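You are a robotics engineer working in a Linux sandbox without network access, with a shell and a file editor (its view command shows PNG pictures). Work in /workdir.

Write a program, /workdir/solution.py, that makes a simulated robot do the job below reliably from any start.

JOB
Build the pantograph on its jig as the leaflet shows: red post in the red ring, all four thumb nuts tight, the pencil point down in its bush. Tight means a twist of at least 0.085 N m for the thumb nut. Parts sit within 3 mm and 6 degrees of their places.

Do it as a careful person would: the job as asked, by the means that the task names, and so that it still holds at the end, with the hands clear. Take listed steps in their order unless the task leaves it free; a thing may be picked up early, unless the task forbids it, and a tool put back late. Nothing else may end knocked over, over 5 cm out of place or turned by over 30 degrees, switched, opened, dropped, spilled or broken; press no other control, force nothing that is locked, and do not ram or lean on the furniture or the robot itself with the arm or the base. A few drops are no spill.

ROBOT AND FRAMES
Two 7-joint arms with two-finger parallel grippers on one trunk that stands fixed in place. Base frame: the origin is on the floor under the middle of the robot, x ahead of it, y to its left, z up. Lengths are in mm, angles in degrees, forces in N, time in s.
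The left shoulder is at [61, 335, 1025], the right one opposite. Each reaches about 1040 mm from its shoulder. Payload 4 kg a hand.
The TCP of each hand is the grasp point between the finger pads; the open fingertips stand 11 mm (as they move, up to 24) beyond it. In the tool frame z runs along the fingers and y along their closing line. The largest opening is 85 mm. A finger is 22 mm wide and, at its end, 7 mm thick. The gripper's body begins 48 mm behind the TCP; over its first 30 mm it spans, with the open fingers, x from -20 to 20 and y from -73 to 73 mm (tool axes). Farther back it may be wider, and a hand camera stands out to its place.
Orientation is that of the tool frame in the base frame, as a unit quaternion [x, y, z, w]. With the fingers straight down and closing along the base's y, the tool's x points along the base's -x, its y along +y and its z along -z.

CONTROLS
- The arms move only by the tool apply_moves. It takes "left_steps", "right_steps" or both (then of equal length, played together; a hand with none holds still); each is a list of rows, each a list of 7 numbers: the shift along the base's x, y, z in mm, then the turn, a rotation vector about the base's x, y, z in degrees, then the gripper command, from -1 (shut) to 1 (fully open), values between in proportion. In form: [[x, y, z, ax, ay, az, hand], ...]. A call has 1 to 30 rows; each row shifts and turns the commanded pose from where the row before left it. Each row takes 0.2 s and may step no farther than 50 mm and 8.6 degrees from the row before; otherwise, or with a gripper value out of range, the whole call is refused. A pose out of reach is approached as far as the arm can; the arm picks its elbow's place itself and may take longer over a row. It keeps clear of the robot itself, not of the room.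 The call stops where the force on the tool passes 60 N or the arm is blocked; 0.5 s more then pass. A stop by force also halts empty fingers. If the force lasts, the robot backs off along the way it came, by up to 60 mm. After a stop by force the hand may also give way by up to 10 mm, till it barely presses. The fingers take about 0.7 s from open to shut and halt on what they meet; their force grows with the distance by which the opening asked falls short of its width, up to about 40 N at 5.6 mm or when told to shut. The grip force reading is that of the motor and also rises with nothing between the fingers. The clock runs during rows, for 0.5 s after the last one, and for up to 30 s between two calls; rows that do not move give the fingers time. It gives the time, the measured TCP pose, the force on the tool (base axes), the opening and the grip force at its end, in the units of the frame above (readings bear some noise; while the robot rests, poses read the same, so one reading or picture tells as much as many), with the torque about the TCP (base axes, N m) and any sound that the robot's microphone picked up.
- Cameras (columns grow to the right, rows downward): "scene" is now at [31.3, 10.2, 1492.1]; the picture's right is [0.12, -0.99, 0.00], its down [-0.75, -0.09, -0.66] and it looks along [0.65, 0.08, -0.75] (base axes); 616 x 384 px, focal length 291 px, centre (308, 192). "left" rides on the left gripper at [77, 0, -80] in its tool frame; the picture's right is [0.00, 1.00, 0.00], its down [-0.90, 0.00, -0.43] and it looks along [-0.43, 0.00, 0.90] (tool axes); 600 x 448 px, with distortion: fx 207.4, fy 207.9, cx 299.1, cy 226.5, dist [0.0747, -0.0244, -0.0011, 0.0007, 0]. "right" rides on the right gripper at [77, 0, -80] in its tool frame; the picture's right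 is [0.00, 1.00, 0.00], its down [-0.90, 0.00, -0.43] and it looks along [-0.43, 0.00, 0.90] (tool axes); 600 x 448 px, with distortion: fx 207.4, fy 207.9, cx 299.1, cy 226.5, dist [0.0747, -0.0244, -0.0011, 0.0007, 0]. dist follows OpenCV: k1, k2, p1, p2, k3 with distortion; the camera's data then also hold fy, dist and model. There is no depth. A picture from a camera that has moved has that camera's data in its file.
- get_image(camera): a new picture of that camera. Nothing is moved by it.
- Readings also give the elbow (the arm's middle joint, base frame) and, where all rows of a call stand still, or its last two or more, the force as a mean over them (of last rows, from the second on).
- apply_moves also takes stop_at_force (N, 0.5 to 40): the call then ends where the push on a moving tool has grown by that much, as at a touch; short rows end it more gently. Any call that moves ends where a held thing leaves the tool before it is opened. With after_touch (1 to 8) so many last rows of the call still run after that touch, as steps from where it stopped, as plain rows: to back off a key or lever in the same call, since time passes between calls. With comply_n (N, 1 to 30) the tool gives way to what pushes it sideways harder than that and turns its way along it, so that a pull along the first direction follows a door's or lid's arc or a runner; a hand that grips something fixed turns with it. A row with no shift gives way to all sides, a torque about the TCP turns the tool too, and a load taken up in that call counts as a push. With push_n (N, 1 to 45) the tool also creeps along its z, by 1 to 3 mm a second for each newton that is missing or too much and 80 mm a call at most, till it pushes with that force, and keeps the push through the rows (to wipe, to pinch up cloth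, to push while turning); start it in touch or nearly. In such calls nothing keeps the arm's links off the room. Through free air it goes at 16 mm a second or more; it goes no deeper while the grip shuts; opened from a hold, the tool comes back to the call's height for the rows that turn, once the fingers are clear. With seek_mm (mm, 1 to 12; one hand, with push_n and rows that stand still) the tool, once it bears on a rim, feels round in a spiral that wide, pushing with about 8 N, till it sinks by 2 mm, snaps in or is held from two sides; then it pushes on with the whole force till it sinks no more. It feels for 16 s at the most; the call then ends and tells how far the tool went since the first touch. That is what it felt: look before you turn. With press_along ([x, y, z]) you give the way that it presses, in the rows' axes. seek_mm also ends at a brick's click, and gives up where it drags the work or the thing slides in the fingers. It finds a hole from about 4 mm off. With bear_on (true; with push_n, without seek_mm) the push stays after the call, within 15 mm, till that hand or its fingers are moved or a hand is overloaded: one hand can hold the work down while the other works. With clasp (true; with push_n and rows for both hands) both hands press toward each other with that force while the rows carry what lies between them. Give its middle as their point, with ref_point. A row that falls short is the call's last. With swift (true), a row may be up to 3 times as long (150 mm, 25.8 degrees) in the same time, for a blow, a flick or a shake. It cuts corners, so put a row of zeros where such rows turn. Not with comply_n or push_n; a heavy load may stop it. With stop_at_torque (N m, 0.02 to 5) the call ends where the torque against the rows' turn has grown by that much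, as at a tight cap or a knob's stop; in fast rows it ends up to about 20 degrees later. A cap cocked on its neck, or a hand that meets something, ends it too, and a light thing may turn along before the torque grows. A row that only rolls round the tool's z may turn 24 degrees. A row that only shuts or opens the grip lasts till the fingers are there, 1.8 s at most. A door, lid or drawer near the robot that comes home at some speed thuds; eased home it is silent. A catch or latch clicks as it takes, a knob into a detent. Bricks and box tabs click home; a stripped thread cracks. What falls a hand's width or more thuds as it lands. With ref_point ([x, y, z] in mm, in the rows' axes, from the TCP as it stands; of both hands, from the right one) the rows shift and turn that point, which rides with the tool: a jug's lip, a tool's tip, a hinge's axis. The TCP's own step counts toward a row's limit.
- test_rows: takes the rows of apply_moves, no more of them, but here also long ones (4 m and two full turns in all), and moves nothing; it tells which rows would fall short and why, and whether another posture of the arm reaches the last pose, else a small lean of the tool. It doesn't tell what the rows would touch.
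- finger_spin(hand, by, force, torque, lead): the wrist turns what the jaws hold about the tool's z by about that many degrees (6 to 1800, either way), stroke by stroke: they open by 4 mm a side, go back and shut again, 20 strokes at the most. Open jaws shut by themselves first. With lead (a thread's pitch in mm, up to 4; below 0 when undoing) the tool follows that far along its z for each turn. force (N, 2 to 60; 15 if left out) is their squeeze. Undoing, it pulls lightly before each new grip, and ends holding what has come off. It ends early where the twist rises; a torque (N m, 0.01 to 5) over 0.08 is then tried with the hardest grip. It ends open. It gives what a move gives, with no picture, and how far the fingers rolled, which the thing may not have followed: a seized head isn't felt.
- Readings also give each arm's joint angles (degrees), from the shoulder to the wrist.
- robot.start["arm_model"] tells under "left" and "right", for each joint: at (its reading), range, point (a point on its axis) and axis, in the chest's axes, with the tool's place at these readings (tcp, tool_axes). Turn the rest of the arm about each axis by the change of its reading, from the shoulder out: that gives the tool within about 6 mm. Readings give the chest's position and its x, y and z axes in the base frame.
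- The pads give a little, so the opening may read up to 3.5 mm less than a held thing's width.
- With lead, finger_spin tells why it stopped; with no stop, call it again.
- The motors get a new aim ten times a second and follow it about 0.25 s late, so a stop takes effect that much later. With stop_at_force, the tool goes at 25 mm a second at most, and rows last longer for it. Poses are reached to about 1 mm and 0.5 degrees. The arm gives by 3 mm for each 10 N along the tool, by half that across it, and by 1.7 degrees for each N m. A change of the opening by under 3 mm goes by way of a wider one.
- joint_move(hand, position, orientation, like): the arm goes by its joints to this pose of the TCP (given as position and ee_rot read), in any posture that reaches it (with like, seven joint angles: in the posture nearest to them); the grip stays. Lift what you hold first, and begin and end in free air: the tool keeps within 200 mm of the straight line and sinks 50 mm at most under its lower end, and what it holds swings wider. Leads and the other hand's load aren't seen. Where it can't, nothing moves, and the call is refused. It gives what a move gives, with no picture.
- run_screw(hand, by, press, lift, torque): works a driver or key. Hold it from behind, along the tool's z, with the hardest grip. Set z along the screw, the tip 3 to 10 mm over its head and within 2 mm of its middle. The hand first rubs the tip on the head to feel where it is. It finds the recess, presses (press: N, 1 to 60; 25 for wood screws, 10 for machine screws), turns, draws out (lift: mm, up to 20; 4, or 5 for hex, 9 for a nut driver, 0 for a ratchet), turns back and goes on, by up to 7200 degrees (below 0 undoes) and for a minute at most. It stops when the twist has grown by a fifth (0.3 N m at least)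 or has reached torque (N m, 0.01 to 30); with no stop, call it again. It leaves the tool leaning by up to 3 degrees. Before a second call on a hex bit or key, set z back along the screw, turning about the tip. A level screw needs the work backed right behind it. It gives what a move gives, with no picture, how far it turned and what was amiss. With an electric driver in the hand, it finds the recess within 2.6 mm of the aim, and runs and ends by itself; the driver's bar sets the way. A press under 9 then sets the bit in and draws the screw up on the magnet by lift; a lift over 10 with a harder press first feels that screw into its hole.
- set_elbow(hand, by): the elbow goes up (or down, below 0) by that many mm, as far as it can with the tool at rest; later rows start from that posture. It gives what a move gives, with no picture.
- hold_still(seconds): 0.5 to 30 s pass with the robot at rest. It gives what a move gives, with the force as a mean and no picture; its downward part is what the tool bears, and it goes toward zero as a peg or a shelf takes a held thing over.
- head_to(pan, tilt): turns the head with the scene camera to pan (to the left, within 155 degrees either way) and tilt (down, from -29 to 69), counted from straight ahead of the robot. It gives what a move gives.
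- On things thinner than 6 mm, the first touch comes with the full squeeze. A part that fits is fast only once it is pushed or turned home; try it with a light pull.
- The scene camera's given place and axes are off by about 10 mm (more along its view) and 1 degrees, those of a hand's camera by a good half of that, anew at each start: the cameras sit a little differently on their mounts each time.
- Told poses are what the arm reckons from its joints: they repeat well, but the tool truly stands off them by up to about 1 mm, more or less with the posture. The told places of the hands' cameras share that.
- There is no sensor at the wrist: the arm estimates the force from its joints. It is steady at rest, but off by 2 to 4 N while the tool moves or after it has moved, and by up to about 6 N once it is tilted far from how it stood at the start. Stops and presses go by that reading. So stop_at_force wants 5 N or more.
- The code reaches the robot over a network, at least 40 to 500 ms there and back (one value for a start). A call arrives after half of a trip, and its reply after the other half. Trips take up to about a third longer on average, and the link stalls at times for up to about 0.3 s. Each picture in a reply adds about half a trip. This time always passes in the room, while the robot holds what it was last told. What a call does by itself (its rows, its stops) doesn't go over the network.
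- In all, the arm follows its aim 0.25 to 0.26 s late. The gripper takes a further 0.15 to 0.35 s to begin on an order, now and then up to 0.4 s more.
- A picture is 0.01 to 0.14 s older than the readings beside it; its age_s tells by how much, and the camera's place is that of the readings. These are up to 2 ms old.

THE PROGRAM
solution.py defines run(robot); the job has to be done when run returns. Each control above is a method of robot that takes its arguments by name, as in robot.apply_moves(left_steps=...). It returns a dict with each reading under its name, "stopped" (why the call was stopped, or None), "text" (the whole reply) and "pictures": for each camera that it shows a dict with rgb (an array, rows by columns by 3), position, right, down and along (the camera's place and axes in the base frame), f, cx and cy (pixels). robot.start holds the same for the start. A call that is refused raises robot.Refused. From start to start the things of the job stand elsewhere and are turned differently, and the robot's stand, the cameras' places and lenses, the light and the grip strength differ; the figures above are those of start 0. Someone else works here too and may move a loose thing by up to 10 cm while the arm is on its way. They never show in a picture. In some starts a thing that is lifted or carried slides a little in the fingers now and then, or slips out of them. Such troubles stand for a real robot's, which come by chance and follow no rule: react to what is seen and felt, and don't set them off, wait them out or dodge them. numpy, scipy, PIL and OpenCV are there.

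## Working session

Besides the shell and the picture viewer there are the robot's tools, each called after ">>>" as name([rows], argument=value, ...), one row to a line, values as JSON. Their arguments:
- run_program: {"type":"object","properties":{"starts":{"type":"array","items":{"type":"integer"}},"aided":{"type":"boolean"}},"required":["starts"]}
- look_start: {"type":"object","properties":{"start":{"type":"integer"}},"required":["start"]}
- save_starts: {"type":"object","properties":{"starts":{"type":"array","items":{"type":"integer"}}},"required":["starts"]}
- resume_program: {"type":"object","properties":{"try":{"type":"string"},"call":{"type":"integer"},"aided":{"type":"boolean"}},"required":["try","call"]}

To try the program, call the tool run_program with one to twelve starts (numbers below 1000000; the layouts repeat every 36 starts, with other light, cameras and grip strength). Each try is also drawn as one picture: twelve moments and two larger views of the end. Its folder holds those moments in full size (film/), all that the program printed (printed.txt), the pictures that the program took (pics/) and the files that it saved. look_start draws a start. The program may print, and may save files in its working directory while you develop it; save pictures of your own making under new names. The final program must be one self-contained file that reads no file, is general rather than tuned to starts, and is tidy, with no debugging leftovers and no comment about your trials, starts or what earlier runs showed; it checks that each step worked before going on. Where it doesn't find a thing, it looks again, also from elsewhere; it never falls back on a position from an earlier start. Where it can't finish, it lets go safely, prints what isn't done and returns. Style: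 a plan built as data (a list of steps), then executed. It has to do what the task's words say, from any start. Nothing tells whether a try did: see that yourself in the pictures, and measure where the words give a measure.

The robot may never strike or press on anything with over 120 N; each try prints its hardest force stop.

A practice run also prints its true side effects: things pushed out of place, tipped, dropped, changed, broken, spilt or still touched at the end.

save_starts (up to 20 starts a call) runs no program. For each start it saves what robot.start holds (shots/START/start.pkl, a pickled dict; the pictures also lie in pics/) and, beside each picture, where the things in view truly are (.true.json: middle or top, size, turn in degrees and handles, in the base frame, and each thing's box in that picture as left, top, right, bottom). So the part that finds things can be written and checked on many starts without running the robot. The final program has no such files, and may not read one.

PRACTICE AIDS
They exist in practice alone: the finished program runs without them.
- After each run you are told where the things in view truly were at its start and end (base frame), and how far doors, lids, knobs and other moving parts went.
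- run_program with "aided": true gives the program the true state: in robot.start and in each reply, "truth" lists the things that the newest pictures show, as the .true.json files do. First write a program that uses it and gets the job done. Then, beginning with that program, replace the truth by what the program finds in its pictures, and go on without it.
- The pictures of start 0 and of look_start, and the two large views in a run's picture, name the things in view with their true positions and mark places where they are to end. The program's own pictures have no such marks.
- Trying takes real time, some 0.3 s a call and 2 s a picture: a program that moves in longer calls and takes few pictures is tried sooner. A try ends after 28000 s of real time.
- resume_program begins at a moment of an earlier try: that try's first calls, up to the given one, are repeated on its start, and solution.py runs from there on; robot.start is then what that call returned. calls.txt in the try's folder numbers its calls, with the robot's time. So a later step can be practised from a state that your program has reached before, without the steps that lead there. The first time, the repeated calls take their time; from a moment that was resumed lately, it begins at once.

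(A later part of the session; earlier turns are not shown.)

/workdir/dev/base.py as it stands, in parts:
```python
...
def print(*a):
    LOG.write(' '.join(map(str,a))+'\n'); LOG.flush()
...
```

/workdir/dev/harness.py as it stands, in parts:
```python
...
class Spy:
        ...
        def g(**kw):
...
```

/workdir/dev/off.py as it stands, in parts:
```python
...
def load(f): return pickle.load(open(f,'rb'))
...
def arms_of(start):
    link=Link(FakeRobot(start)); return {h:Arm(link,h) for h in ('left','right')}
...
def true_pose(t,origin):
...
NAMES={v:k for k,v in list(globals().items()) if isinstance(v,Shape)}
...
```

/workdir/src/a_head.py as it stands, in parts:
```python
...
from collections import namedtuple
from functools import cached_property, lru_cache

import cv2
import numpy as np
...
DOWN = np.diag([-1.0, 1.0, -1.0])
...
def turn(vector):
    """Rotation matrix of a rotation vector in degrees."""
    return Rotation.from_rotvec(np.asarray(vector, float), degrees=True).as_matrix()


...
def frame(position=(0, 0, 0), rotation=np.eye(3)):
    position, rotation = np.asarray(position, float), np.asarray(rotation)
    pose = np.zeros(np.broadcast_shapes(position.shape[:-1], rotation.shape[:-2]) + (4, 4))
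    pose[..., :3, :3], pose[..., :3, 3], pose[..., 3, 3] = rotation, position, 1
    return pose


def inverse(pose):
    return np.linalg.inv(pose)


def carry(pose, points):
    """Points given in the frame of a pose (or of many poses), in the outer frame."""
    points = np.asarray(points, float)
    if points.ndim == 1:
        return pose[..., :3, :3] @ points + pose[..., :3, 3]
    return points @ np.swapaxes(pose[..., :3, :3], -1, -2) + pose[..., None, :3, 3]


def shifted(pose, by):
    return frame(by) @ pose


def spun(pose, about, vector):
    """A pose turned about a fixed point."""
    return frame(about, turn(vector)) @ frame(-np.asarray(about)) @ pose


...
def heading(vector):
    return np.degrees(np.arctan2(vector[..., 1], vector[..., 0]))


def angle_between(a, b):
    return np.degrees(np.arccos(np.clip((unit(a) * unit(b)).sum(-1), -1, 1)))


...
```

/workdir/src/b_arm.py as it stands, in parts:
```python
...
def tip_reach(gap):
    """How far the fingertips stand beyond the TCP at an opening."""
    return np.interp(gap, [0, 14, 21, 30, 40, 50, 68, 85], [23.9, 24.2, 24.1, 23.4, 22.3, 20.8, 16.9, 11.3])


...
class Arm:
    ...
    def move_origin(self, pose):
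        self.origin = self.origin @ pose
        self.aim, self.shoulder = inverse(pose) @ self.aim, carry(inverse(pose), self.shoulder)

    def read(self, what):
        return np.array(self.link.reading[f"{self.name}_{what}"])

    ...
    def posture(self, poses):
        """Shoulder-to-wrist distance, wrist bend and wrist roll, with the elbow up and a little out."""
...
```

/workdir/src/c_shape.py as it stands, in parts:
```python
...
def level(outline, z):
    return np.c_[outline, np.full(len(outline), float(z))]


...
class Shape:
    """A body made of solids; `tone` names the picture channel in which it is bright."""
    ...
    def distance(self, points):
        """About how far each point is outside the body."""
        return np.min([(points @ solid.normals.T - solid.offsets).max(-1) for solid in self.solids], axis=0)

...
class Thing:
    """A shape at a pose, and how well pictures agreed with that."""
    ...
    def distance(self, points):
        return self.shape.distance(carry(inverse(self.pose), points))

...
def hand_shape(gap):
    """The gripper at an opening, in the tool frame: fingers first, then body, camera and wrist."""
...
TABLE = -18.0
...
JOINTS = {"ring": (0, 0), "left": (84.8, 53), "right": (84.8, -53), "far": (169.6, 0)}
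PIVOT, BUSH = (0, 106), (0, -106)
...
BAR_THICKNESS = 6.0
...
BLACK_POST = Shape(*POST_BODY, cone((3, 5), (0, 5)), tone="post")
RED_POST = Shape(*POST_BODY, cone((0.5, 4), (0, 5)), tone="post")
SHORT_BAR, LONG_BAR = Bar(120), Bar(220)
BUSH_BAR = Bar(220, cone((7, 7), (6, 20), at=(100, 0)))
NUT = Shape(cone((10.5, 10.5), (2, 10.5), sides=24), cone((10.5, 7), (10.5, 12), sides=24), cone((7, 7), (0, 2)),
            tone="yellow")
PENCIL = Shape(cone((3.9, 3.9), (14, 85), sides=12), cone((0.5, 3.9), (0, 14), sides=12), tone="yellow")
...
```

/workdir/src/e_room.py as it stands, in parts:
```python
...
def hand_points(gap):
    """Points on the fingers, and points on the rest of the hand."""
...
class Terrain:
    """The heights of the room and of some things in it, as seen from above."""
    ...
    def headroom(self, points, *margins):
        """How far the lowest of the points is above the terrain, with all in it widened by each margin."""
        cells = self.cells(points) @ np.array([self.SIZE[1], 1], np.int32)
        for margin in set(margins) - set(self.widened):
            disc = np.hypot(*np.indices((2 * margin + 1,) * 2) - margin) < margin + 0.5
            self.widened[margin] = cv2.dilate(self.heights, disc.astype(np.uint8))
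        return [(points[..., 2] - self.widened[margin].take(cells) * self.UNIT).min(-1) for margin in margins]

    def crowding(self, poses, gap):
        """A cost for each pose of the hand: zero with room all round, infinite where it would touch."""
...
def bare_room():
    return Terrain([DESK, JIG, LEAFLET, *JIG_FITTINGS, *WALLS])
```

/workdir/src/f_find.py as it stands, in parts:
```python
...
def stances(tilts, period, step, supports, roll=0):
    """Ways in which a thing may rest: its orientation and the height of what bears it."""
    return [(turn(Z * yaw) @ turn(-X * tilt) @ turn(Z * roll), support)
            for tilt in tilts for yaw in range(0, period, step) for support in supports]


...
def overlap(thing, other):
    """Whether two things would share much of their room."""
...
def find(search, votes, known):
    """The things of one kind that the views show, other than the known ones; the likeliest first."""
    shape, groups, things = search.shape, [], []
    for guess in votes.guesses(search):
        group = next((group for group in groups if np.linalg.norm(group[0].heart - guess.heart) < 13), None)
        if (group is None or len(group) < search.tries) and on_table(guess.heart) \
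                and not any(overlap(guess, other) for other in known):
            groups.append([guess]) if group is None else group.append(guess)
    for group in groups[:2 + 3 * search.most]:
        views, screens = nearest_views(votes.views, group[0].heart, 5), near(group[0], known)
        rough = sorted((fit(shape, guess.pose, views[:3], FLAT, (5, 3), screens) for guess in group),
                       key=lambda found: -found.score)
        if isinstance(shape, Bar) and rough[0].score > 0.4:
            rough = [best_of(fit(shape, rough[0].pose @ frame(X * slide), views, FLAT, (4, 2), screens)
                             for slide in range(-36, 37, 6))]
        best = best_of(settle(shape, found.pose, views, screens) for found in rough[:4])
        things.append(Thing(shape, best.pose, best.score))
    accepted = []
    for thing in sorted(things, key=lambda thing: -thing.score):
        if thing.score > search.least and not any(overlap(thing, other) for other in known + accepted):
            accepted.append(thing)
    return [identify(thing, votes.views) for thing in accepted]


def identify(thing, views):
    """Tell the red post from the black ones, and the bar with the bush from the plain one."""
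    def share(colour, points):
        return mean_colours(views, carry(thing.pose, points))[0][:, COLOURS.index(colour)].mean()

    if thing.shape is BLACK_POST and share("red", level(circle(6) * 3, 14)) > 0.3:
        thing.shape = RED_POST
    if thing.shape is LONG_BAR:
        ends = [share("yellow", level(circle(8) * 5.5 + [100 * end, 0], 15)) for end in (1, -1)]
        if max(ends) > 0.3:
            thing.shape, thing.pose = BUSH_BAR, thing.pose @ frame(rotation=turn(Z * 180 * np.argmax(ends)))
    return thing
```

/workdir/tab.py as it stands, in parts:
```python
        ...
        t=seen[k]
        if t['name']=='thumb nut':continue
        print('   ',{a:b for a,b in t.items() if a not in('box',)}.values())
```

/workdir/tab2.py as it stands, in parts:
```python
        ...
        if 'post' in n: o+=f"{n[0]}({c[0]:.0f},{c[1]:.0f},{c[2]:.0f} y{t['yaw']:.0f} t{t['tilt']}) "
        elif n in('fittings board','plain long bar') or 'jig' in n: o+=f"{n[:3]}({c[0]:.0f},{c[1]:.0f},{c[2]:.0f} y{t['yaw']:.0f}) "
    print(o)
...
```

View /workdir/m.png

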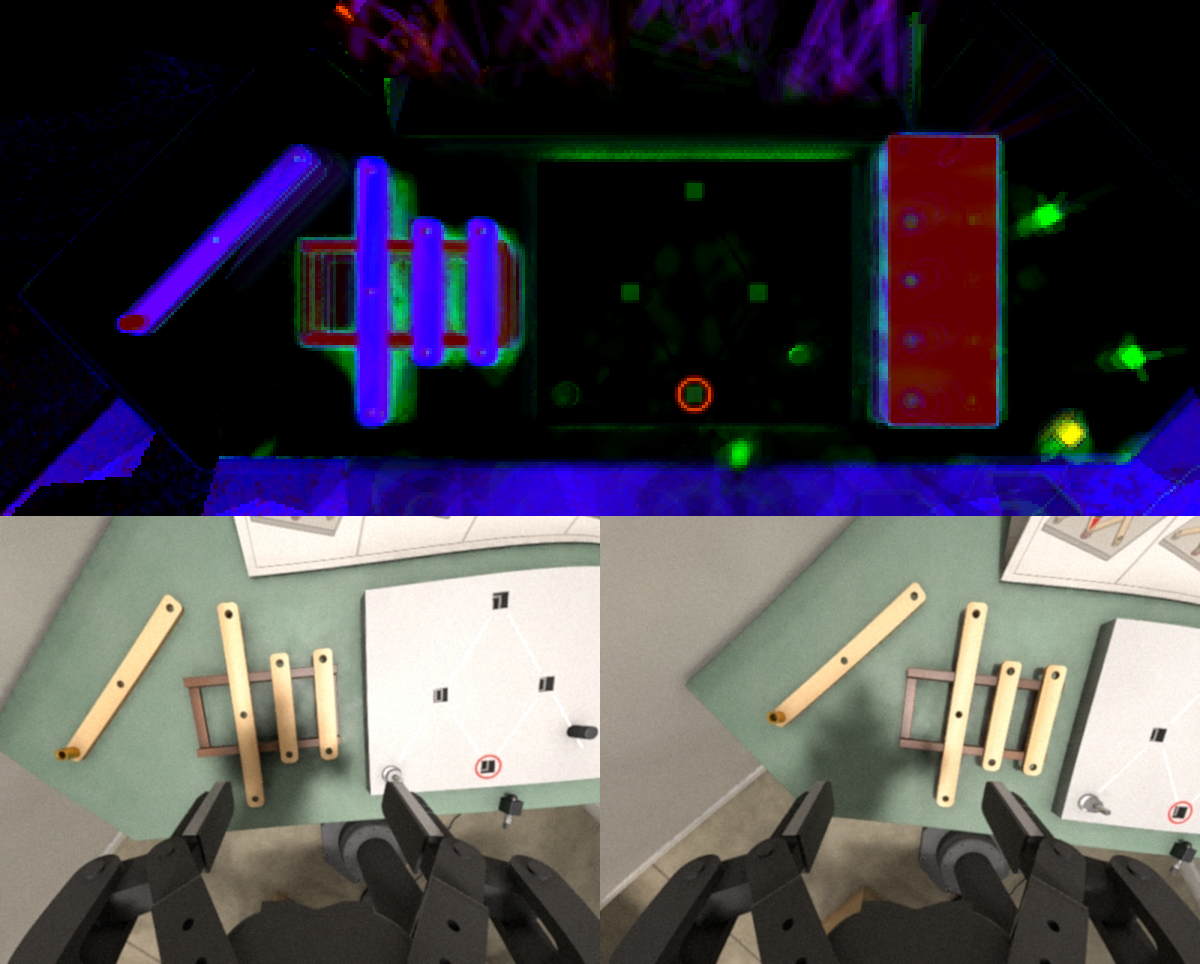

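```bash
cd /workdir && python3 - <<'E'
def sub(f,a,b):
    s=open(f).read(); assert s.count(a)==1,(f,a,s.count(a)); open(f,'w').write(s.replace(a,b))
sub('src/f_find.py','''    for group in groups[:2 + 3 * search.most]:
        views''','''    for group in groups:
        if len(things) > 1 + 3 * search.most or any(sure.score > 0.7 and overlap(group[0], sure) for sure in things):
            continue
        views''')
E
cat > src/g_plan.py <<'E'
# ---------------------------------------------------------------- planning how to grip and carry

Pinch = namedtuple("Pinch", "spot width face cost sure rotation", defaults=(0, True, (0, 0, 0)))
Pinch.__doc__ = """A place for the pads, which close along y as turned by `rotation`: its middle and width, the x and z
ranges of the face that they meet, a cost, and whether the grip is sure enough to set the part in."""
Kind = namedtuple("Kind", "name pinches symmetries rests")
Grips = namedtuple("Grips", "holds widths gaps costs sure")
Move = namedtuple("Move", "cost thing arm hold width gap end final")

STEEPEST_LEAN = 58
REGRIP_COST = 3.0
SPARE_SPOTS = [(12, -50), (12, 50), (85, 0), (150, -85), (150, 85), (85, -100), (85, 110), (60, 165)]


def spins(count):
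    return frame(rotation=turn(Z * np.arange(count)[:, None] * 360 / count))


def bar_kind(name, spots, symmetrical=True):
    pinches = [Pinch((x, 0, 3), 20, ((-8, 8), (-3, 3)), abs(x - spots[0]) / 25) for x in spots]
    flips = spun(spins(2), [0, 0, BAR_THICKNESS / 2], X * 180)
    return Kind(name, pinches, np.vstack([spins(2), flips]) if symmetrical else spins(1), [(0, 360, 15)])


POST_PINCHES = [Pinch((0, 0, 19), 14, ((-7, 7), (-14, 4))),
                Pinch((0, 0, 29), 7, ((0, 0), (-5, 6)), 0.5, False),
                Pinch((0, 0, 29), 7, ((0, 0), (-5, 6)), 1, False, Z * 45),
                Pinch((0, 0, 22.75), 45.5, ((0, 0), (0, 0)), 3, False, X * 90)]
KINDS = {
    RED_POST: Kind("red post", POST_PINCHES, spins(4), [(90, 360, 30)]),
    BLACK_POST: Kind("black post", POST_PINCHES, spins(4), [(90, 360, 30), (0, 90, 30)]),
    SHORT_BAR: bar_kind("short bar", (0, -20, 20)),
    LONG_BAR: bar_kind("plain long bar", (0, -20, 20, -45, 45)),
    BUSH_BAR: bar_kind("long bar with the bush", (35, 20, 50, 0, 70), symmetrical=False),
    NUT: Kind("thumb nut", [Pinch((0, 0, 6), 21, ((0, 0), (-4, 4.5)))], spins(24), [(0, 1, 1), (90, 360, 30)]),
    PENCIL: Kind("pencil", [Pinch((0, 0, 72), 7.8, ((0, 0), (-20, 11)))], spins(24), [(90, 360, 30)]),
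}


@lru_cache(maxsize=None)
def grips(shape):
    """Poses of the hand in a part's frame at which the pads bite well and nothing else of the hand meets the part."""
    turns = turn(Y * np.arange(0, 360, 7.5)[:, None])
    turns = np.vstack([turns, turns @ turn(Z * 180)])
    pad_spots = np.array([(x, 0, -depth) for x in (-6, -3, 0, 3, 6) for depth in (2, 3.5, 5, 6.5, 8, 11)])
    found = []
    for pinch in KINDS[shape].pinches:
        tip = Z * tip_reach(pinch.width)
        holds = (frame(rotation=turns)[:, None] @ frame(-pad_spots - tip)).reshape(-1, 4, 4)
        face = [(x, 0, z) for x in np.linspace(*pinch.face[0], 9) for z in np.linspace(*pinch.face[1], 13)]
        on_pad = carry(inverse(holds), face) - tip
        bite = np.minimum(-on_pad[..., 2], 11 - abs(on_pad[..., 0])).max(1)
        costs = pinch.cost + (np.maximum(7.5 - bite, 0) / 3) ** 2 + np.tile(abs(pad_spots[:, 0]) / 30, len(turns))
        holds = frame(pinch.spot, turn(pinch.rotation)) @ holds
        fingers, body = hand_points(round(pinch.width + 3))[0], Shape(*hand_shape(round(pinch.width)).solids[4:])
        good = np.array([depth > 2.4 and shape.distance(carry(hold, fingers)).min() > 1
                         and body.distance(carry(inverse(hold), shape.cloud)).min() > 1
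                         for hold, depth in zip(holds, bite)])
        for play, cost in ((12, 0), (6, 1)):
            each = np.ones(good.sum())
            found.append((holds[good], each * pinch.width, each * round(pinch.width + play), costs[good] + cost,
                          each * pinch.sure > 0))
    return Grips(*map(np.concatenate, zip(*found)))


def ease(arm, poses):
    """A cost for the arm's posture at each pose and a little above it; infinite beyond its reach."""
    strain = np.maximum(arm.strain(poses), arm.strain(shifted(poses, Z * 45)))
    lean, roll = angle_between(poses[..., :3, 2], -Z), arm.posture(poses)[2]
    cost = 1.5 * strain ** 2 + (lean / 45) ** 2 + abs(roll) / 400
    return np.where((strain < 1) & (lean < STEEPEST_LEAN), cost, np.inf)


def station_costs(arm, terrain, shape, poses, wanted, extra=0):
    """For each wanted grip: the least cost of holding a part at one of some poses, and that pose."""
    table = grips(shape)
    poses = (poses[:, None] @ KINDS[shape].symmetries).reshape(-1, 4, 4)
    costs = np.full((len(poses), len(table.holds)), np.inf)
    which, grip = np.nonzero((poses[:, 2, :3] @ table.holds[:, :3, 2].T < -0.5) & wanted)
    tools = poses[which] @ table.holds[grip]
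    cost = ease(arm, tools)
    for gap in set(table.gaps):
        chosen = np.isfinite(cost) & (table.gaps[grip] == gap)
        cost[chosen] += terrain.crowding(tools[chosen], gap)
    costs[which, grip] = cost
    costs += np.repeat(np.broadcast_to(extra, len(poses) // len(KINDS[shape].symmetries)),
                       len(KINDS[shape].symmetries))[:, None]
    return costs.min(0), poses[costs.argmin(0)]


def spare_poses(shape, terrain):
    """Poses at which a part can be put down for a while, lying firmly and clear of other things."""
    poses = []
    for spot in SPARE_SPOTS:
        floor = -terrain.headroom(level([spot], 0), 0)[0]
        for tilt, period, step in KINDS[shape].rests:
            for rotation, _ in stances([tilt], period, step, [0]):
                lift = floor - (shape.corners @ rotation[2]).min()
                pose = frame([*(spot - (rotation @ shape.heart)[:2]), lift], rotation)
                if min(abs(floor), abs(floor - TABLE)) < 0.5 < 1 + terrain.headroom(carry(pose, shape.cloud), 8)[0]:
                    poses.append(pose)
    return poses


def plan_move(arms, thing, terrain, goals, extra, regrip):
    """The cheapest first move that takes a thing to one of its goals.

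    With `regrip`, it may be put down on the way, up to twice, to be gripped anew or by the other hand.
    """
    shape, table = thing.shape, grips(thing.shape)
    onward, ends = map(np.array, zip(*(station_costs(arm, terrain, shape, goals, table.sure, extra) for arm in arms)))
    picks, starts = map(np.array, zip(*(station_costs(arm, terrain, shape, thing.pose[None], True) for arm in arms)))
    final = np.ones(onward.shape, bool)
    if regrip:
        spares = spare_poses(shape, terrain)
        stops = [np.array([station_costs(arm, terrain, shape, pose[None], True)[0] for arm in arms], np.float32)
                 for pose in spares]
        via = np.zeros(onward.shape, int)
        for _ in range(2):
            remaining = [REGRIP_COST + (table.costs + stop + onward).min() for stop in stops]
            for number, (stop, rest) in enumerate(zip(stops, remaining)):
                better = stop + rest < onward
                onward[better], via[better], final[better] = (stop + rest)[better], number, False
    totals = table.costs + picks + onward
    hand, grip = np.unravel_index(np.argmin(totals), totals.shape)
    end = ends[hand, grip]
    if not final[hand, grip]:
        end = station_costs(arms[hand], terrain, shape, spares[via[hand, grip]][None], True)[1][grip]
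    relabel = inverse(thing.pose) @ starts[hand, grip]
    return Move(totals[hand, grip], thing, arms[hand], relabel @ table.holds[grip], table.widths[grip],
                table.gaps[grip], end @ inverse(relabel), final[hand, grip])


Stroke = namedtuple("Stroke", "cost arm start angle step")
NUT_OPEN, NUT_LIGHT = 28, 19


def plan_stroke(arms, terrain, nut):
    """The quickest way to turn a nut clockwise: an arm, a first pose, an angle and the angle of each row."""
    strokes, axis = [], nut.pose[:3, 3]
    for arm in arms:
        for lean in (0, *range(8, 33, 4), *range(-8, -33, -4)):
            rotation = DOWN @ turn(Y * lean)
            pad_spot = [np.clip(-0.3 * lean, -7, 7), 0, tip_reach(21)]
            pose = frame(axis + Z * (3 + abs(lean) / 20) - rotation @ pad_spot, rotation)
            ring = spun(pose, axis, -Z * np.arange(0, 360, 4)[:, None])
            costs = ease(arm, ring) + terrain.crowding(ring, NUT_OPEN)
            step = 8 if lean else 23
            for rows in range(4, 13):
                arcs = costs[(np.arange(90)[:, None] + np.arange(rows * step // 4 + 2)) % 90].max(1)
                strokes.append(Stroke(arcs.min() + 25 * (rows + 5) / (rows * step), arm, ring[np.argmin(arcs)],
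                                      rows * step, step))
    return min(strokes, key=lambda stroke: stroke.cost)


E
cat > dev/t17.py <<'E'
exec(open('/workdir/dev/off.py').read())
import json
def bar_at(a,b,z): 
    a,b=np.array(a,float),np.array(b,float); return frame([*(a+b)/2,z],turn(Z*heading(b-a)))
J=JOINTS
STEPS=[(RED_POST,frame([*J['ring'],-14]))]+[(BLACK_POST,frame([*J[k],-14])) for k in('far','left','right')]+[(LONG_BAR,bar_at(PIVOT,J['far'],10)),(SHORT_BAR,bar_at(J['ring'],J['right'],10)),(SHORT_BAR,bar_at(J['ring'],J['left'],16)),(BUSH_BAR,bar_at(J['far'],BUSH,16))]+[(NUT,frame([*J[k],29])) for k in J]+[(PENCIL,frame([*BUSH,0]))]
def layout(s):
    st=load(f'shots/{s}/start.pkl'); A=arms_of(st); seen={}
    for f in glob.glob(f'shots/{s}/pics/*.true.json'):
        for t in json.load(open(f))['things']: seen[(t['name'],tuple(t['centre']))]=t
    lf=[t for t in seen.values() if t['name']=='leaflet'][0]
    o=frame([lf['centre'][0]-319,lf['centre'][1]-35,753])
    for a in A.values(): a.move_origin(o)
    return A,[Thing(*true_pose(t,o)) for t in seen.values() if true_pose(t,o)[0] is not None],o
def desc(m):
    f=lambda p:'%2.0f%s'%(angle_between(p[:3,2],-Z),'' if p[2,0]>-.05 else 'v')
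    return f'{m.arm.name[0]}{m.cost:.1f}(w{m.width:.0f}/{m.gap:.0f} {f(m.thing.pose@m.hold)}>{f(m.end@m.hold)}'+(')' if m.final else f' @{m.end[0,3]:.0f},{m.end[1,3]:.0f},t{angle_between(m.end[:3,2],Z):.0f})')
if __name__=='__main__':
  for s in map(int,sys.argv[1:]):
    t0=time.time(); A,loose,o=layout(s); arms=list(A.values()); built=[]; out=f'{s} {o[:2,3]} '
    for shape,goal in STEPS:
        out+=' '+NAMES[shape][:2]+':'
        if not any(t.shape is shape for t in loose): out+='none'; built.append(Thing(shape,goal)); continue
        post=shape in(RED_POST,BLACK_POST)
        goals=np.array([shifted(goal,Z*k) for k in ((0,2.5,5) if post else (0,))]); extra=(0,.6,1.5) if post else 0
        for k in range(4):
            for regrip in (False,True):
                m=min((plan_move(arms,t,Terrain([u for u in loose+built if u is not t],bare_room()),goals,extra,regrip) for t in loose if t.shape is shape),key=lambda m:m.cost)
                if m.cost<REGRIP_COST+2: break
            out+=desc(m); m.thing.pose=m.end
            if m.final: break
        loose.remove(m.thing); built.append(Thing(shape,shifted(goal,-Z*6*(shape is NUT))))
        if shape is NUT:
            k=plan_stroke(arms,Terrain(loose+built[:-1],bare_room()),built[-1]); out+=f'[{k.arm.name[0]}{k.cost:.1f} {angle_between(k.start[:3,2],-Z):.0f} {k.angle}]'
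    print(out,f'{time.time()-t0:.0f}s',flush=True)
E
python3 dev/t17.py 0 3 6
```

```text
Traceback (most recent call last):
  File "/workdir/dev/t17.py", line 20, in <module>
    t0=time.time(); A,loose,o=layout(s); arms=list(A.values()); built=[]; out=f'{s} {o[:2,3]} '
                              ~~~~~~^^^
  File "/workdir/dev/t17.py", line 11, in layout
    lf=[t for t in seen.values() if t['name']=='leaflet'][0]
       ~~~~~~~~~~~~~~~~~~~~~~~~~~~~~~~~~~~~~~~~~~~~~~~~~~^^^
IndexError: list index out of range
```

```bash
cd /workdir && python3 - <<'E'
import json,glob
for s in (0,3,19):
  for f in sorted(glob.glob(f'shots/{s}/pics/*.true.json')):
    j=json.load(open(f)); print(f,[k for k in j],[t['name'][:8] for t in j['things']])
print(json.load(open('shots/0/pics/000_scene.true.json')))
E
```

```text
shots/0/pics/000_left.true.json ['time_s', 'things'] ['black po', 'black po', 'black po', 'red trac', 'plain lo', 'short ba', 'short ba', 'long bar', 'short ye', 'thumb nu', 'thumb nu', 'thumb nu', 'thumb nu', 'fittings']
shots/0/pics/000_right.true.json ['time_s', 'things'] ['black po', 'black po', 'black po', 'red trac', 'plain lo', 'short ba', 'short ba', 'long bar', 'short ye', 'thumb nu', 'thumb nu', 'thumb nu', 'thumb nu', 'fittings']
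shots/0/pics/000_scene.true.json ['time_s', 'things'] ['black po', 'black po', 'black po', 'red trac', 'plain lo', 'short ba', 'short ba', 'long bar', 'short ye', 'thumb nu', 'thumb nu', 'thumb nu', 'thumb nu', 'fittings']
shots/3/pics/000_left.true.json ['time_s', 'things'] ['black po', 'black po', 'black po', 'red trac', 'plain lo', 'short ba', 'short ba', 'long bar', 'short ye', 'thumb nu', 'thumb nu', 'thumb nu', 'thumb nu', 'bar rest', 'fittings']
shots/3/pics/000_right.true.json ['time_s', 'things'] ['black po', 'black po', 'black po', 'red trac', 'plain lo', 'short ba', 'short ba', 'long bar', 'short ye', 'thumb nu', 'thumb nu', 'thumb nu', 'thumb nu', 'bar rest', 'fittings']
shots/3/pics/000_scene.true.json ['time_s', 'things'] ['black po', 'black po', 'black po', 'red trac', 'plain lo', 'short ba', 'short ba', 'long bar', 'short ye', 'thumb nu', 'thumb nu', 'thumb nu', 'thumb nu', 'bar rest', 'fittings']
shots/19/pics/000_left.true.json ['time_s', 'things'] ['black po', 'black po', 'black po', 'red trac', 'plain lo', 'short ba', 'short ba', 'long bar', 'short ye', 'thumb nu', 'thumb nu', 'thumb nu', 'thumb nu', 'bar rest', 'leaflet']
shots/19/pics/000_right.true.json ['time_s', 'things'] ['black po', 'black po', 'black po', 'red trac', 'plain lo', 'short ba', 'short ba', 'long bar', 'short ye', 'thumb nu', 'thumb nu', 'thumb nu', 'thumb nu', 'bar rest', 'leaflet']
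shots/19/pics/000_scene.true.json ['time_s', 'things'] ['black po', 'black po', 'black po', 'red trac', 'plain lo', 'short ba', 'short ba', 'long bar', 'short ye', 'thumb nu', 'thumb nu', 'thumb nu', 'thumb nu', 'bar rest', 'leaflet']
{'time_s': 0.0, 'things': [{'name': 'black post', 'centre': [697.0, -283.0, 758.0], 'size': [14.0, 14.0, 46.0], 'yaw': -75.0, 'tilt': 0, 'foot_top_z': [735.0, 780.0], 'box': [420, 192, 427, 202]}, {'name': 'black post', 'centre': [814.0, -196.0, 758.0], 'size': [14.0, 14.0, 46.0], 'yaw': -178.0, 'tilt': 0, 'foot_top_z': [735.0, 781.0]}, {'name': 'black post', 'centre': [618.0, -70.0, 758.0], 'size': [14.0, 14.0, 46.0], 'yaw': -61.0, 'tilt': 0, 'foot_top_z': [735.0, 780.0], 'box': [354, 205, 360, 215]}, {'name': 'red tracer post', 'centre': [617.0, -266.0, 742.0], 'size': [14.0, 14.0, 46.0], 'yaw': -170.0, 'tilt': 90, 'foot_top_z': [735.0, 749.0], 'box': [413, 216, 428, 223]}, {'name': 'plain long bar', 'centre': [696.0, 370.0, 752.0], 'size': [220.0, 20.0, 6.0], 'yaw': -173.0, 'tilt': 0, 'foot_top_z': [749.0, 755.0], 'box': [218, 160, 236, 207]}, {'name': 'short bar', 'centre': [701.0, 324.0, 752.0], 'size': [120.0, 20.0, 6.0], 'yaw': -173.0, 'tilt': 0, 'foot_top_z': [749.0, 755.0], 'box': [236, 169, 247, 195]}, {'name': 'short bar', 'centre': [706.0, 278.0, 752.0], 'size': [120.0, 20.0, 6.0], 'yaw': -173.0, 'tilt': 0, 'foot_top_z': [749.0, 755.0], 'box': [250, 172, 259, 195]}, {'name': 'long bar with bush', 'centre': [698.0, 416.0, 759.0], 'size': [220.0, 20.0, 20.0], 'yaw': -173.0, 'tilt': 0, 'foot_top_z': [749.0, 769.0], 'box': [205, 158, 224, 205]}, {'name': 'short yellow pencil', 'centre': [784.0, -158.0, 782.0], 'size': [8.0, 8.0, 85.0], 'yaw': -89.0, 'tilt': 3, 'foot_top_z': [740.0, 825.0], 'box': [381, 160, 389, 176]}, {'name': 'thumb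 nut', 'centre': [585.0, -135.0, 761.0], 'size': [21.0, 21.0, 12.0], 'yaw': -89.0, 'tilt': 0, 'foot_top_z': [755.0, 767.0], 'box': [375, 216, 383, 223]}, {'name': 'thumb nut', 'centre': [635.0, -134.0, 761.0], 'size': [21.0, 21.0, 12.0], 'yaw': -89.0, 'tilt': 0, 'foot_top_z': [755.0, 767.0], 'box': [374, 203, 382, 210]}, {'name': 'thumb nut', 'centre': [685.0, -133.0, 761.0], 'size': [21.0, 21.0, 12.0], 'yaw': -89.0, 'tilt': 0, 'foot_top_z': [755.0, 767.0], 'box': [374, 192, 381, 198]}, {'name': 'thumb nut', 'centre': [735.0, -132.0, 761.0], 'size': [21.0, 21.0, 12.0], 'yaw': -89.0, 'tilt': 0, 'foot_top_z': [755.0, 767.0], 'box': [373, 180, 380, 187]}, {'name': 'fittings board', 'centre': [685.0, -158.0, 748.0], 'size': [90.0, 240.0, 26.0], 'yaw': -89.0, 'tilt': 0, 'foot_top_z': [735.0, 761.0], 'box': [368, 170, 403, 232]}]}
```

```bash
cd /workdir && python3 - <<'E'
s=open('dev/t17.py').read()
a=s.index("    lf=[t"); b=s.index("    for a in A.values(): a.move")
s=s[:a]+'''    rings=np.array([(600,71),(529,71),(600,142),(529,142),(600,-70),(565,107),(529,0),(565,36),(600,0),(635,-35)])
    nuts=np.mean([t['centre'][:2] for t in seen.values() if 'nut' in t['name']],0); bar=np.array([t['centre'][:2] for t in seen.values() if 'plain' in t['name']][0])
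    o=frame([*rings[np.argmin(np.linalg.norm(rings+[70,-182]-nuts,axis=1)+.5*np.linalg.norm(rings+[88,295]-bar,axis=1))],753])
    if not any('board' in k[0] for k in seen): seen['board']=dict(name='fittings board',centre=[nuts[0]+25,nuts[1]-25,748],yaw=-90,tilt=0)
'''+s[b:]
open('dev/t17.py','w').write(s)
E
timeout 550 python3 dev/t17.py 0 3 6
```

```text
0 [600.  71.]  RE:linf(w14/26 90>180) BL:r2.0(w14/26 23>23) BL:r3.9(w14/26 30v>30v) BL:linf(w14/26 180>180) LO:l0.0(w20/32  0> 0) SH:l0.1(w20/32  0> 0) SH:l0.2(w20/32  0> 0) BU:l0.3(w20/32  8> 8) NU:r0.0(w21/33  0> 0)[l1.9 0 276] NU:l0.1(w21/33  8> 8)[l1.9 0 276] NU:r0.1(w21/33  8> 8)[l2.4 0 276] NU:r1.0(w21/33 23>23)[l4.9 24 96] PE:r0.2(w8/20 15>15) 114s
3 [600.  71.]  RE:linf(w14/26 90>180) BL:r2.0(w14/26 23>23) BL:r1.7(w14/26 23v>23v) BL:r4.6(w14/26 26v>23) LO:l0.0(w20/32  0> 0) SH:l0.1(w20/32  0> 0) SH:l0.2(w20/32  0> 0) BU:l0.9(w20/32  0> 0) NU:r0.0(w21/33  0> 0)[l1.9 0 276] NU:l0.1(w21/33  8> 8)[l1.9 0 276] NU:r0.1(w21/33  8> 8)[l2.4 0 276] NU:l0.8(w21/33 23>23)[l4.9 24 96] PE:r0.2(w8/20 15>15) 60s
6 [600. -70.]  RE:linf(w14/26 97>180) BL:r0.8(w14/26 15>15) BL:r2.1(w14/26 30v>30v) BL:r9.2(w14/26  0> 0 @85,-114,t90)l5.7(w14/26 45>45v @12,-50,t0)r0.1(w14/26  0> 0) LO:l0.2(w20/32  8> 8) SH:l0.2(w20/32  8> 8) SH:l0.4(w20/32  8> 8) BU:r2.6(w20/32 23>23) NU:r0.0(w21/33  0> 0)[r1.9 0 276] NU:r0.1(w21/33  8> 8)[r2.4 0 276] NU:r0.0(w21/33  0> 0)[r1.9 0 276] NU:r0.4(w21/33 15>15)[r4.9 24 96] PE:r0.2(w8/20 15>15) 134s
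```

```bash
cd /workdir && cat > dev/t18.py <<'E'
__name__='x'
exec(open('/workdir/dev/t17.py').read())
for sh in KINDS:
    t=time.time(); g=grips(sh); print(NAMES[sh],len(g.holds),{float(w):int((g.widths==w).sum()) for w in set(g.widths)},time.time()-t)
A,loose,o=layout(0); arms=list(A.values())
red=[t for t in loose if t.shape is RED_POST][0]; tr=Terrain([u for u in loose if u is not red],bare_room()); g=grips(RED_POST)
for a in arms:
    c,p=station_costs(a,tr,RED_POST,red.pose[None],True); print('pick',np.isfinite(c).sum(),(c+g.costs).min())
    c,p=station_costs(a,tr,RED_POST,np.array([frame([0,0,z]) for z in (-14,-11.5,-9)]),True); print('place',np.isfinite(c).sum(),sorted(set(angle_between(g.holds[np.isfinite(c)&g.sure][:,:3,2],-Z).round())))
    c,p=station_costs(a,tr,RED_POST,frame([12,-50,7],turn(Z*90)@turn(-X*90))[None],True); print('lying',np.isfinite(c).sum(),sorted(set(angle_between(g.holds[np.isfinite(c)&g.sure][:,:3,2],-Z).round())))
print(len(spare_poses(RED_POST,tr)),len(spare_poses(BLACK_POST,tr)))
E
python3 dev/t18.py
```

```text
RED_POST 11556 {45.5: 4800, 14.0: 5760, 7.0: 996} 2.356323480606079
BLACK_POST 11556 {45.5: 4800, 14.0: 5760, 7.0: 996} 2.2446749210357666
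SHORT_BAR 15896 {20.0: 15896} 1.5499205589294434
LONG_BAR 20752 {20.0: 20752} 3.3144545555114746
BUSH_BAR 20572 {20.0: 20572} 4.728446006774902
NUT 3452 {21.0: 3452} 0.672391414642334
PENCIL 5072 {7.8: 5072} 0.9818887710571289
pick 148 0.7574998914310487
place 1336 [np.float64(0.0), np.float64(8.0), np.float64(15.0), np.float64(23.0), np.float64(30.0), np.float64(38.0), np.float64(45.0), np.float64(53.0)]
lying 2000 [np.float64(38.0), np.float64(45.0), np.float64(53.0), np.float64(60.0), np.float64(68.0), np.float64(75.0), np.float64(83.0), np.float64(90.0), np.float64(97.0), np.float64(105.0)]
pick 1536 0.18628754747917745
place 1336 [np.float64(0.0), np.float64(8.0), np.float64(15.0), np.float64(23.0), np.float64(30.0), np.float64(38.0), np.float64(45.0), np.float64(53.0)]
lying 1944 [np.float64(38.0), np.float64(45.0), np.float64(53.0), np.float64(60.0), np.float64(68.0), np.float64(75.0), np.float64(83.0), np.float64(90.0), np.float64(97.0), np.float64(105.0)]
89 113
```

```bash
cd /workdir && python3 - <<'E'
s=open('src/g_plan.py').read()
b=s.index('Stroke = namedtuple')
s='''# ---------------------------------------------------------------- planning how to grip and carry

# A pinch is a place for the pads, which close along y as turned by `rotation`: its middle and width, the x and z
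# ranges of the face that the pads meet, a cost, and whether the grip is sure enough to set the part in.
Pinch = namedtuple("Pinch", "spot width face cost sure rotation", defaults=(0, True, (0, 0, 0)))
Kind = namedtuple("Kind", "name pinches symmetries rests")
Grips = namedtuple("Grips", "holds widths costs sure")
Move = namedtuple("Move", "cost thing arm hold width end final")

STEEPEST_LEAN = 58
PLAYS = {12: 0, 6: 1}  # by how much the fingers open beyond a part's width, and the cost of that
REGRIP_COST = 3.0
SPARE_SPOTS = [(12, -50), (12, 50), (85, 0), (150, -85), (150, 85), (85, -100), (85, 110), (60, 165)]


def spins(count):
    return frame(rotation=turn(Z * np.arange(count)[:, None] * 360 / count))


def bar_kind(name, spots, symmetrical=True):
    pinches = [Pinch((x, 0, 3), 20, ((-8, 8), (-3, 3)), abs(x - spots[0]) / 25, True, Z * yaw)
               for x in spots for yaw in ([0] if symmetrical else [0, 180])]
    flips = spun(spins(2), [0, 0, BAR_THICKNESS / 2], X * 180)
    return Kind(name, pinches, np.vstack([spins(2), flips]) if symmetrical else spins(1), [(0, 360, 15)])


POST_PINCHES = [Pinch((0, 0, 14), 14, ((-7, 7), (-9, 9))),
                Pinch((0, 0, 30), 7, ((0, 0), (-6, 5)), 0.5, False),
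                Pinch((0, 0, 30), 7, ((0, 0), (-6, 5)), 1, False, Z * 45),
                Pinch((0, 0, 22.75), 45.5, ((0, 0), (0, 0)), 3, False, X * 90)]
KINDS = {
    RED_POST: Kind("red post", POST_PINCHES, spins(4), [(90, 360, 30)]),
    BLACK_POST: Kind("black post", POST_PINCHES, spins(4), [(90, 360, 30), (0, 90, 30)]),
    SHORT_BAR: bar_kind("short bar", (0, -20, 20)),
    LONG_BAR: bar_kind("plain long bar", (0, -20, 20, -45, 45)),
    BUSH_BAR: bar_kind("long bar with the bush", (35, 20, 50, 0, 70), symmetrical=False),
    NUT: Kind("thumb nut", [Pinch((0, 0, 6), 21, ((0, 0), (-4, 4.5)))], spins(24), [(0, 1, 1), (90, 360, 30)]),
    PENCIL: Kind("pencil", [Pinch((0, 0, 70), 7.8, ((0, 0), (-8, 8)))], spins(24), [(90, 360, 30)]),
}


@lru_cache(maxsize=None)
def grips(shape):
    """Poses of the hand in a part's frame at which the pads bite well and nothing else of the hand meets the part."""
    found = []
    for pinch in KINDS[shape].pinches:
        face = np.array([(x, 0, z) for x in np.linspace(*pinch.face[0], 9) for z in np.linspace(*pinch.face[1], 13)])
        fingers, body = hand_points(round(pinch.width + 3))[0], Shape(*hand_shape(round(pinch.width)).solids[4:])
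        for rotation in turn(Y * np.arange(0, 360, 7.5)[:, None]):
            across, _, along = (face @ rotation).T
            front = np.average(across, weights=np.exp((along.min() - along) / 3))
            for aside, depth in product((0, -5, 5), (2.5, 3.5, 5, 6.5, 8, 10, 13)):
                bite = np.minimum(along.min() + depth - along, 11 - abs(across - front - aside)).max()
                hold = frame(pinch.spot, turn(pinch.rotation) @ rotation) \\
                    @ frame([front + aside, 0, along.min() + depth - tip_reach(pinch.width)])
                if bite > 2.4 and shape.distance(carry(hold, fingers)).min() > 1 \\
                        and body.distance(carry(inverse(hold), shape.cloud)).min() > 1:
                    found.append((hold, pinch.width, pinch.cost + (max(8 - bite, 0) / 3.5) ** 2, pinch.sure))
    return Grips(*map(np.array, zip(*found)))


def ease(arm, poses):
    """A cost for the arm's posture at each pose and a little above it; infinite beyond its reach."""
    strain = np.maximum(arm.strain(poses), arm.strain(shifted(poses, Z * 45)))
    lean, roll = angle_between(poses[..., :3, 2], -Z), arm.posture(poses)[2]
    cost = 1.5 * strain ** 2 + (lean / 45) ** 2 + abs(roll) / 400
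    return np.where((strain < 1) & (lean < STEEPEST_LEAN), cost, np.inf)


def opening(terrain, tools, width):
    """For each pose of the hand round a part: the cost of its best opening, and that opening."""
    costs = np.array([cost + terrain.crowding(tools, round(width + play)) for play, cost in PLAYS.items()])
    return costs.min(0), np.round(width + np.array(list(PLAYS)))[costs.argmin(0)]


def station_costs(arm, terrain, shape, poses, wanted=True, extra=0):
    """For each wanted grip: the least cost of holding a part at one of some poses or their twins, and that pose."""
    table, twins = grips(shape), KINDS[shape].symmetries
    costs = np.full((len(poses), len(twins), len(table.holds)), np.inf)
    poses = poses[:, None] @ twins
    which, twin, grip = np.nonzero((poses[..., 2, :3] @ table.holds[:, :3, 2].T < -0.5) & wanted)
    tools = poses[which, twin] @ table.holds[grip]
    cost = ease(arm, tools)
    for width in set(table.widths):
        chosen = np.isfinite(cost) & (table.widths[grip] == width)
        cost[chosen] += opening(terrain, tools[chosen], width)[0]
    costs[which, twin, grip] = cost
    costs = (costs + np.reshape(extra, (-1, 1, 1))).reshape(-1, len(table.holds))
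    return costs.min(0), poses.reshape(-1, 4, 4)[costs.argmin(0)]


def spare_poses(shape, terrain):
    """Poses at which a part can be put down for a while, lying firmly and clear of other things."""
    poses = []
    for spot in SPARE_SPOTS:
        floor = -terrain.headroom(level([spot], 0), 0)[0]
        for tilt, period, step in KINDS[shape].rests:
            for rotation, _ in stances([tilt], period, step, [0]):
                lift = floor - (shape.corners @ rotation[2]).min()
                pose = frame([*(spot - (rotation @ shape.heart)[:2]), lift], rotation)
                if min(abs(floor), abs(floor - TABLE)) < 0.5 < 1 + terrain.headroom(carry(pose, shape.cloud), 8)[0]:
                    poses.append(pose)
    return poses


def plan_move(arms, thing, terrain, goals, extra, regrips):
    """The cheapest first move on a thing's way to one of its goals, which cost `extra`.

    It may be put down on the way so many times, to be gripped anew or by the other hand.
    """
    def for_each_arm(poses, *options):
        return map(np.array, zip(*(station_costs(arm, terrain, thing.shape, poses, *options) for arm in arms)))

    table = grips(thing.shape)
    onward, ends = for_each_arm(goals, table.sure, extra)
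    picks, starts = for_each_arm(thing.pose[None])
    via, wanted = np.full(onward.shape, -1), (regrips > 1) | np.isfinite(np.minimum(picks, onward).min(0))
    spares = spare_poses(thing.shape, terrain) if regrips else []
    stops = [next(for_each_arm(pose[None], wanted)) for pose in spares]
    for _ in range(regrips):
        remaining = [REGRIP_COST + (table.costs + stop + onward).min() for stop in stops]
        for number, (stop, rest) in enumerate(zip(stops, remaining)):
            via[stop + rest < onward], onward = number, np.minimum(onward, stop + rest)
    totals = table.costs + picks + onward
    best = np.unravel_index(np.argmin(totals), totals.shape)
    if via[best] >= 0:
        _, ends = for_each_arm(spares[via[best]][None], wanted)
    twin = inverse(thing.pose) @ starts[best]
    return Move(totals[best], thing, arms[best[0]], twin @ table.holds[best[1]], table.widths[best[1]],
                ends[best] @ inverse(twin), via[best] < 0)


'''+s[b:]
open('src/g_plan.py','w').write(s)
s=open('src/a_head.py').read().replace('from functools import cached_property, lru_cache\n','from functools import cached_property, lru_cache\nfrom itertools import product\n'); open('src/a_head.py','w').write(s)
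s=open('dev/t17.py').read().replace('/{m.gap:.0f}','').replace('for regrip in (False,True)','for regrip in range(3)').replace('m.cost<REGRIP_COST+2','m.cost<(regrip+1)*(REGRIP_COST+2.5)'); open('dev/t17.py','w').write(s)
E
(timeout 550 python3 dev/t17.py 0 3 6 9 10 15 > /tmp/a.txt & timeout 550 python3 dev/t17.py 19 20 24 28 21 30 > /tmp/b.txt; wait; cat /tmp/a.txt /tmp/b.txt)
```

```text
0 [600.  71.]  RE:r7.1(w14  0> 0 @24,-43,t90)l3.9(w14 53v>38) BL:r1.9(w14 30v>30v) BL:l1.3(w14  0> 0) BL:r7.6(w7 15v>15v @12,-50,t0)l0.4(w14  8> 8) LO:l0.0(w20  0> 0) SH:l0.1(w20  0> 0) SH:l0.2(w20  0> 0) BU:l0.3(w20  8> 8) NU:r0.0(w21  0> 0)[l1.9 0 276] NU:l0.1(w21  8> 8)[l1.9 0 276] NU:r0.1(w21  8> 8)[l2.4 0 276] NU:r0.9(w21 23>23)[l4.9 24 96] PE:r0.2(w8 15>15) 31s
3 [600.  71.]  RE:r7.1(w14  0> 0 @24,-43,t90)l3.9(w14 53v>38) BL:r1.9(w14 30>30) BL:r1.7(w14 15v>15v) BL:r3.2(w14 18>30v) LO:l0.0(w20  0> 0) SH:l0.1(w20  0> 0) SH:l0.2(w20  0> 0) BU:l1.0(w20  0> 0) NU:r0.0(w21  0> 0)[l1.9 0 276] NU:l0.1(w21  8> 8)[l1.9 0 276] NU:r0.1(w21  8> 8)[l2.4 0 276] NU:l0.7(w21 23>23)[l4.9 24 96] PE:r0.2(w8 15>15) 17s
6 [600. -70.]  RE:r9.2(w14  1> 8v @12,-64,t90)l3.9(w14 38>53v) BL:r0.7(w14 15>15) BL:r1.9(w14 30v>30v) BL:r7.3(w14  8> 8 @85,-114,t90)l4.0(w14 53>38v) LO:l0.2(w20  8> 8) SH:l0.2(w20  8> 8) SH:l0.4(w20  8> 8) BU:r2.3(w20 23>23) NU:r0.0(w21  0> 0)[r1.9 0 276] NU:r0.1(w21  8> 8)[r2.4 0 276] NU:r0.0(w21  0> 0)[r1.9 0 276] NU:r0.4(w21 15>15)[r4.9 24 96] PE:r0.2(w8 15>15) 21s
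9 [600.  71.]  RE:linf(w14 123>180) BL:l0.7(w14 15>15) BL:r1.2(w14 15>15) BL:r0.5(w14  8> 8) LO:l0.0(w20  0> 0) SH:l0.0(w20  0> 0) SH:l0.2(w20  0> 0) BU:l1.0(w20  0> 0) NU:r0.0(w21  0> 0)[l1.9 0 276] NU:l0.1(w21  8> 8)[l1.9 0 276] NU:r0.1(w21  8> 8)[l2.4 0 276] NU:l0.8(w21 23>23)[l4.9 24 96] PE:r0.2(w8 15>15) 24s
10 [529.   0.]  RE:l9.0(w14 23v>23v @26,50,t90)r3.9(w14 53v>38) BL:r0.6(w14  8> 8) BL:r0.5(w14  0> 0) BL:r0.6(w14  8v> 8v) LO:l0.1(w20  0> 0) SH:l0.1(w20  0> 0) SH:l0.3(w20  0> 0) BU:l1.0(w20  0> 0) NU:r0.0(w21  0> 0)[l1.9 0 276] NU:r0.0(w21  0> 0)[r1.9 0 276] NU:r0.0(w21  0> 0)[l1.9 0 276] NU:r0.1(w21  8> 8)[l4.7 12 96] PE:r0.0(w8  0> 0) 27s
15 [565. 107.]  RE:l4.1(w14 45>45v) BL:l0.6(w14  8> 8) BL:r1.5(w14 15v>15v) BL:r4.3(w14 45>45v) LO:l0.0(w20  0> 0) SH:l0.1(w20  0> 0) SH:l0.2(w20  0> 0) BU:l1.1(w20  0> 0) NU:l0.0(w21  0> 0)[l1.9 0 276] NU:l0.0(w21  0> 0)[l1.9 0 276] NU:r0.1(w21  8> 8)[l1.9 0 276] NU:l0.4(w21 15>15)[l3.1 0 276] PE:r0.2(w8 15>15) 17s
19 [600.  71.]  RE:l3.9(w14 53v>38) BL:l0.7(w14 15>15) BL:r1.3(w14 15>15) BL:r6.9(w14  0> 0 @24,-43,t90)l3.9(w14 53v>38) LO:l0.1(w20  0> 0) SH:l0.1(w20  0> 0) SH:l0.3(w20  0> 0) BU:l1.0(w20  0> 0) NU:r0.0(w21  0> 0)[l1.9 0 276] NU:l0.4(w21 15>15)[l1.9 0 276] NU:r0.1(w21  8> 8)[l2.4 0 276] NU:r0.9(w21 23>23)[l4.9 24 96] PE:r0.4(w8 15>15) 29s
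20 [565.  36.]  RE:r7.3(w14 15>15 @5,-63,t90)l4.0(w14 53>38v) BL:l0.7(w14  8> 8) BL:r1.2(w14 15v>15v) BL:l3.9(w14 53v>38) LO:l0.1(w20  0> 0) SH:l0.1(w20  0> 0) SH:l0.3(w20  0> 0) BU:l1.0(w20  0> 0) NU:r0.0(w21  0> 0)[r1.9 0 276] NU:l0.1(w21  8> 8)[l1.9 0 276] NU:r0.0(w21  0> 0)[r1.9 0 276] NU:r0.4(w21 15>15)[l4.7 16 96] PE:r0.1(w8  8> 8) 18s
24 [635. -35.]  RE:r7.0(w14  0> 0 @12,-64,t90)l3.9(w14 38>53v) BL:r1.5(w14 23>23) BL:r0.8(w14 15>15) BL:r1.8(w14 30>30) LO:l0.1(w20  8> 8) SH:l0.1(w20  8> 8) SH:l0.3(w20  8> 8) BU:l2.7(w20 45v>45v) NU:r0.0(w21  0> 0)[r1.9 0 253] NU:r0.4(w21 15>15)[l4.7 16 96] NU:r0.1(w21  8> 8)[r2.6 0 276] NU:r0.7(w21 23>23)[r5.3 32 88] PE:r0.5(w8 23>23) 13s
28 [600.  71.]  RE:r4.0(w14 38v>53) BL:l1.7(w14 30>30) BL:r1.2(w14 15>15) BL:l7.1(w14  0> 0 @26,-50,t90)r3.9(w14 53v>38) LO:l0.0(w20  0> 0) SH:l0.1(w20  0> 0) SH:l0.2(w20  0> 0) BU:l2.1(w20  0> 0) NU:r0.0(w21  0> 0)[l1.9 0 276] NU:l0.1(w21  8> 8)[l1.9 0 276] NU:r0.1(w21  8> 8)[l2.4 0 276] NU:l0.8(w21 23>23)[l4.9 24 96] PE:r0.2(w8 15>15) 20s
21 [600.   0.]  RE:r8.4(w14 15>15 @5,-63,t90)l3.9(w14 38>53v) BL:r1.3(w14 15>15) BL:l1.2(w14 15>15) BL:r1.6(w14 15v>15v) LO:l0.1(w20  0> 0) SH:l0.1(w20  0> 0) SH:l0.2(w20  0> 0) BU:l1.8(w20  8> 8) NU:r0.0(w21  0> 0)[l1.9 0 276] NU:r0.3(w21  8> 8)[l1.9 0 276] NU:r0.1(w21  0> 0)[r1.9 0 276] NU:r0.7(w21 23>23)[r5.1 28 88] PE:r0.3(w8 15>15) 21s
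30 [600.   0.]  RE:l11.6(w7 15>15 @99,110,t90)l3.9(w14 53v>38) BL:r1.3(w14 15>15) BL:l0.4(w14  0> 0) BL:r0.4(w14  0> 0) LO:l0.1(w20  0> 0) SH:l0.1(w20  0> 0) SH:l0.2(w20  0> 0) BU:l1.8(w20  8> 8) NU:r0.0(w21  0> 0)[l1.9 0 276] NU:r0.3(w21  8> 8)[l1.9 0 276] NU:r0.1(w21  0> 0)[r1.9 0 276] NU:r0.7(w21 23>23)[l5.1 28 88] PE:r0.3(w8 15>15) 28s
```

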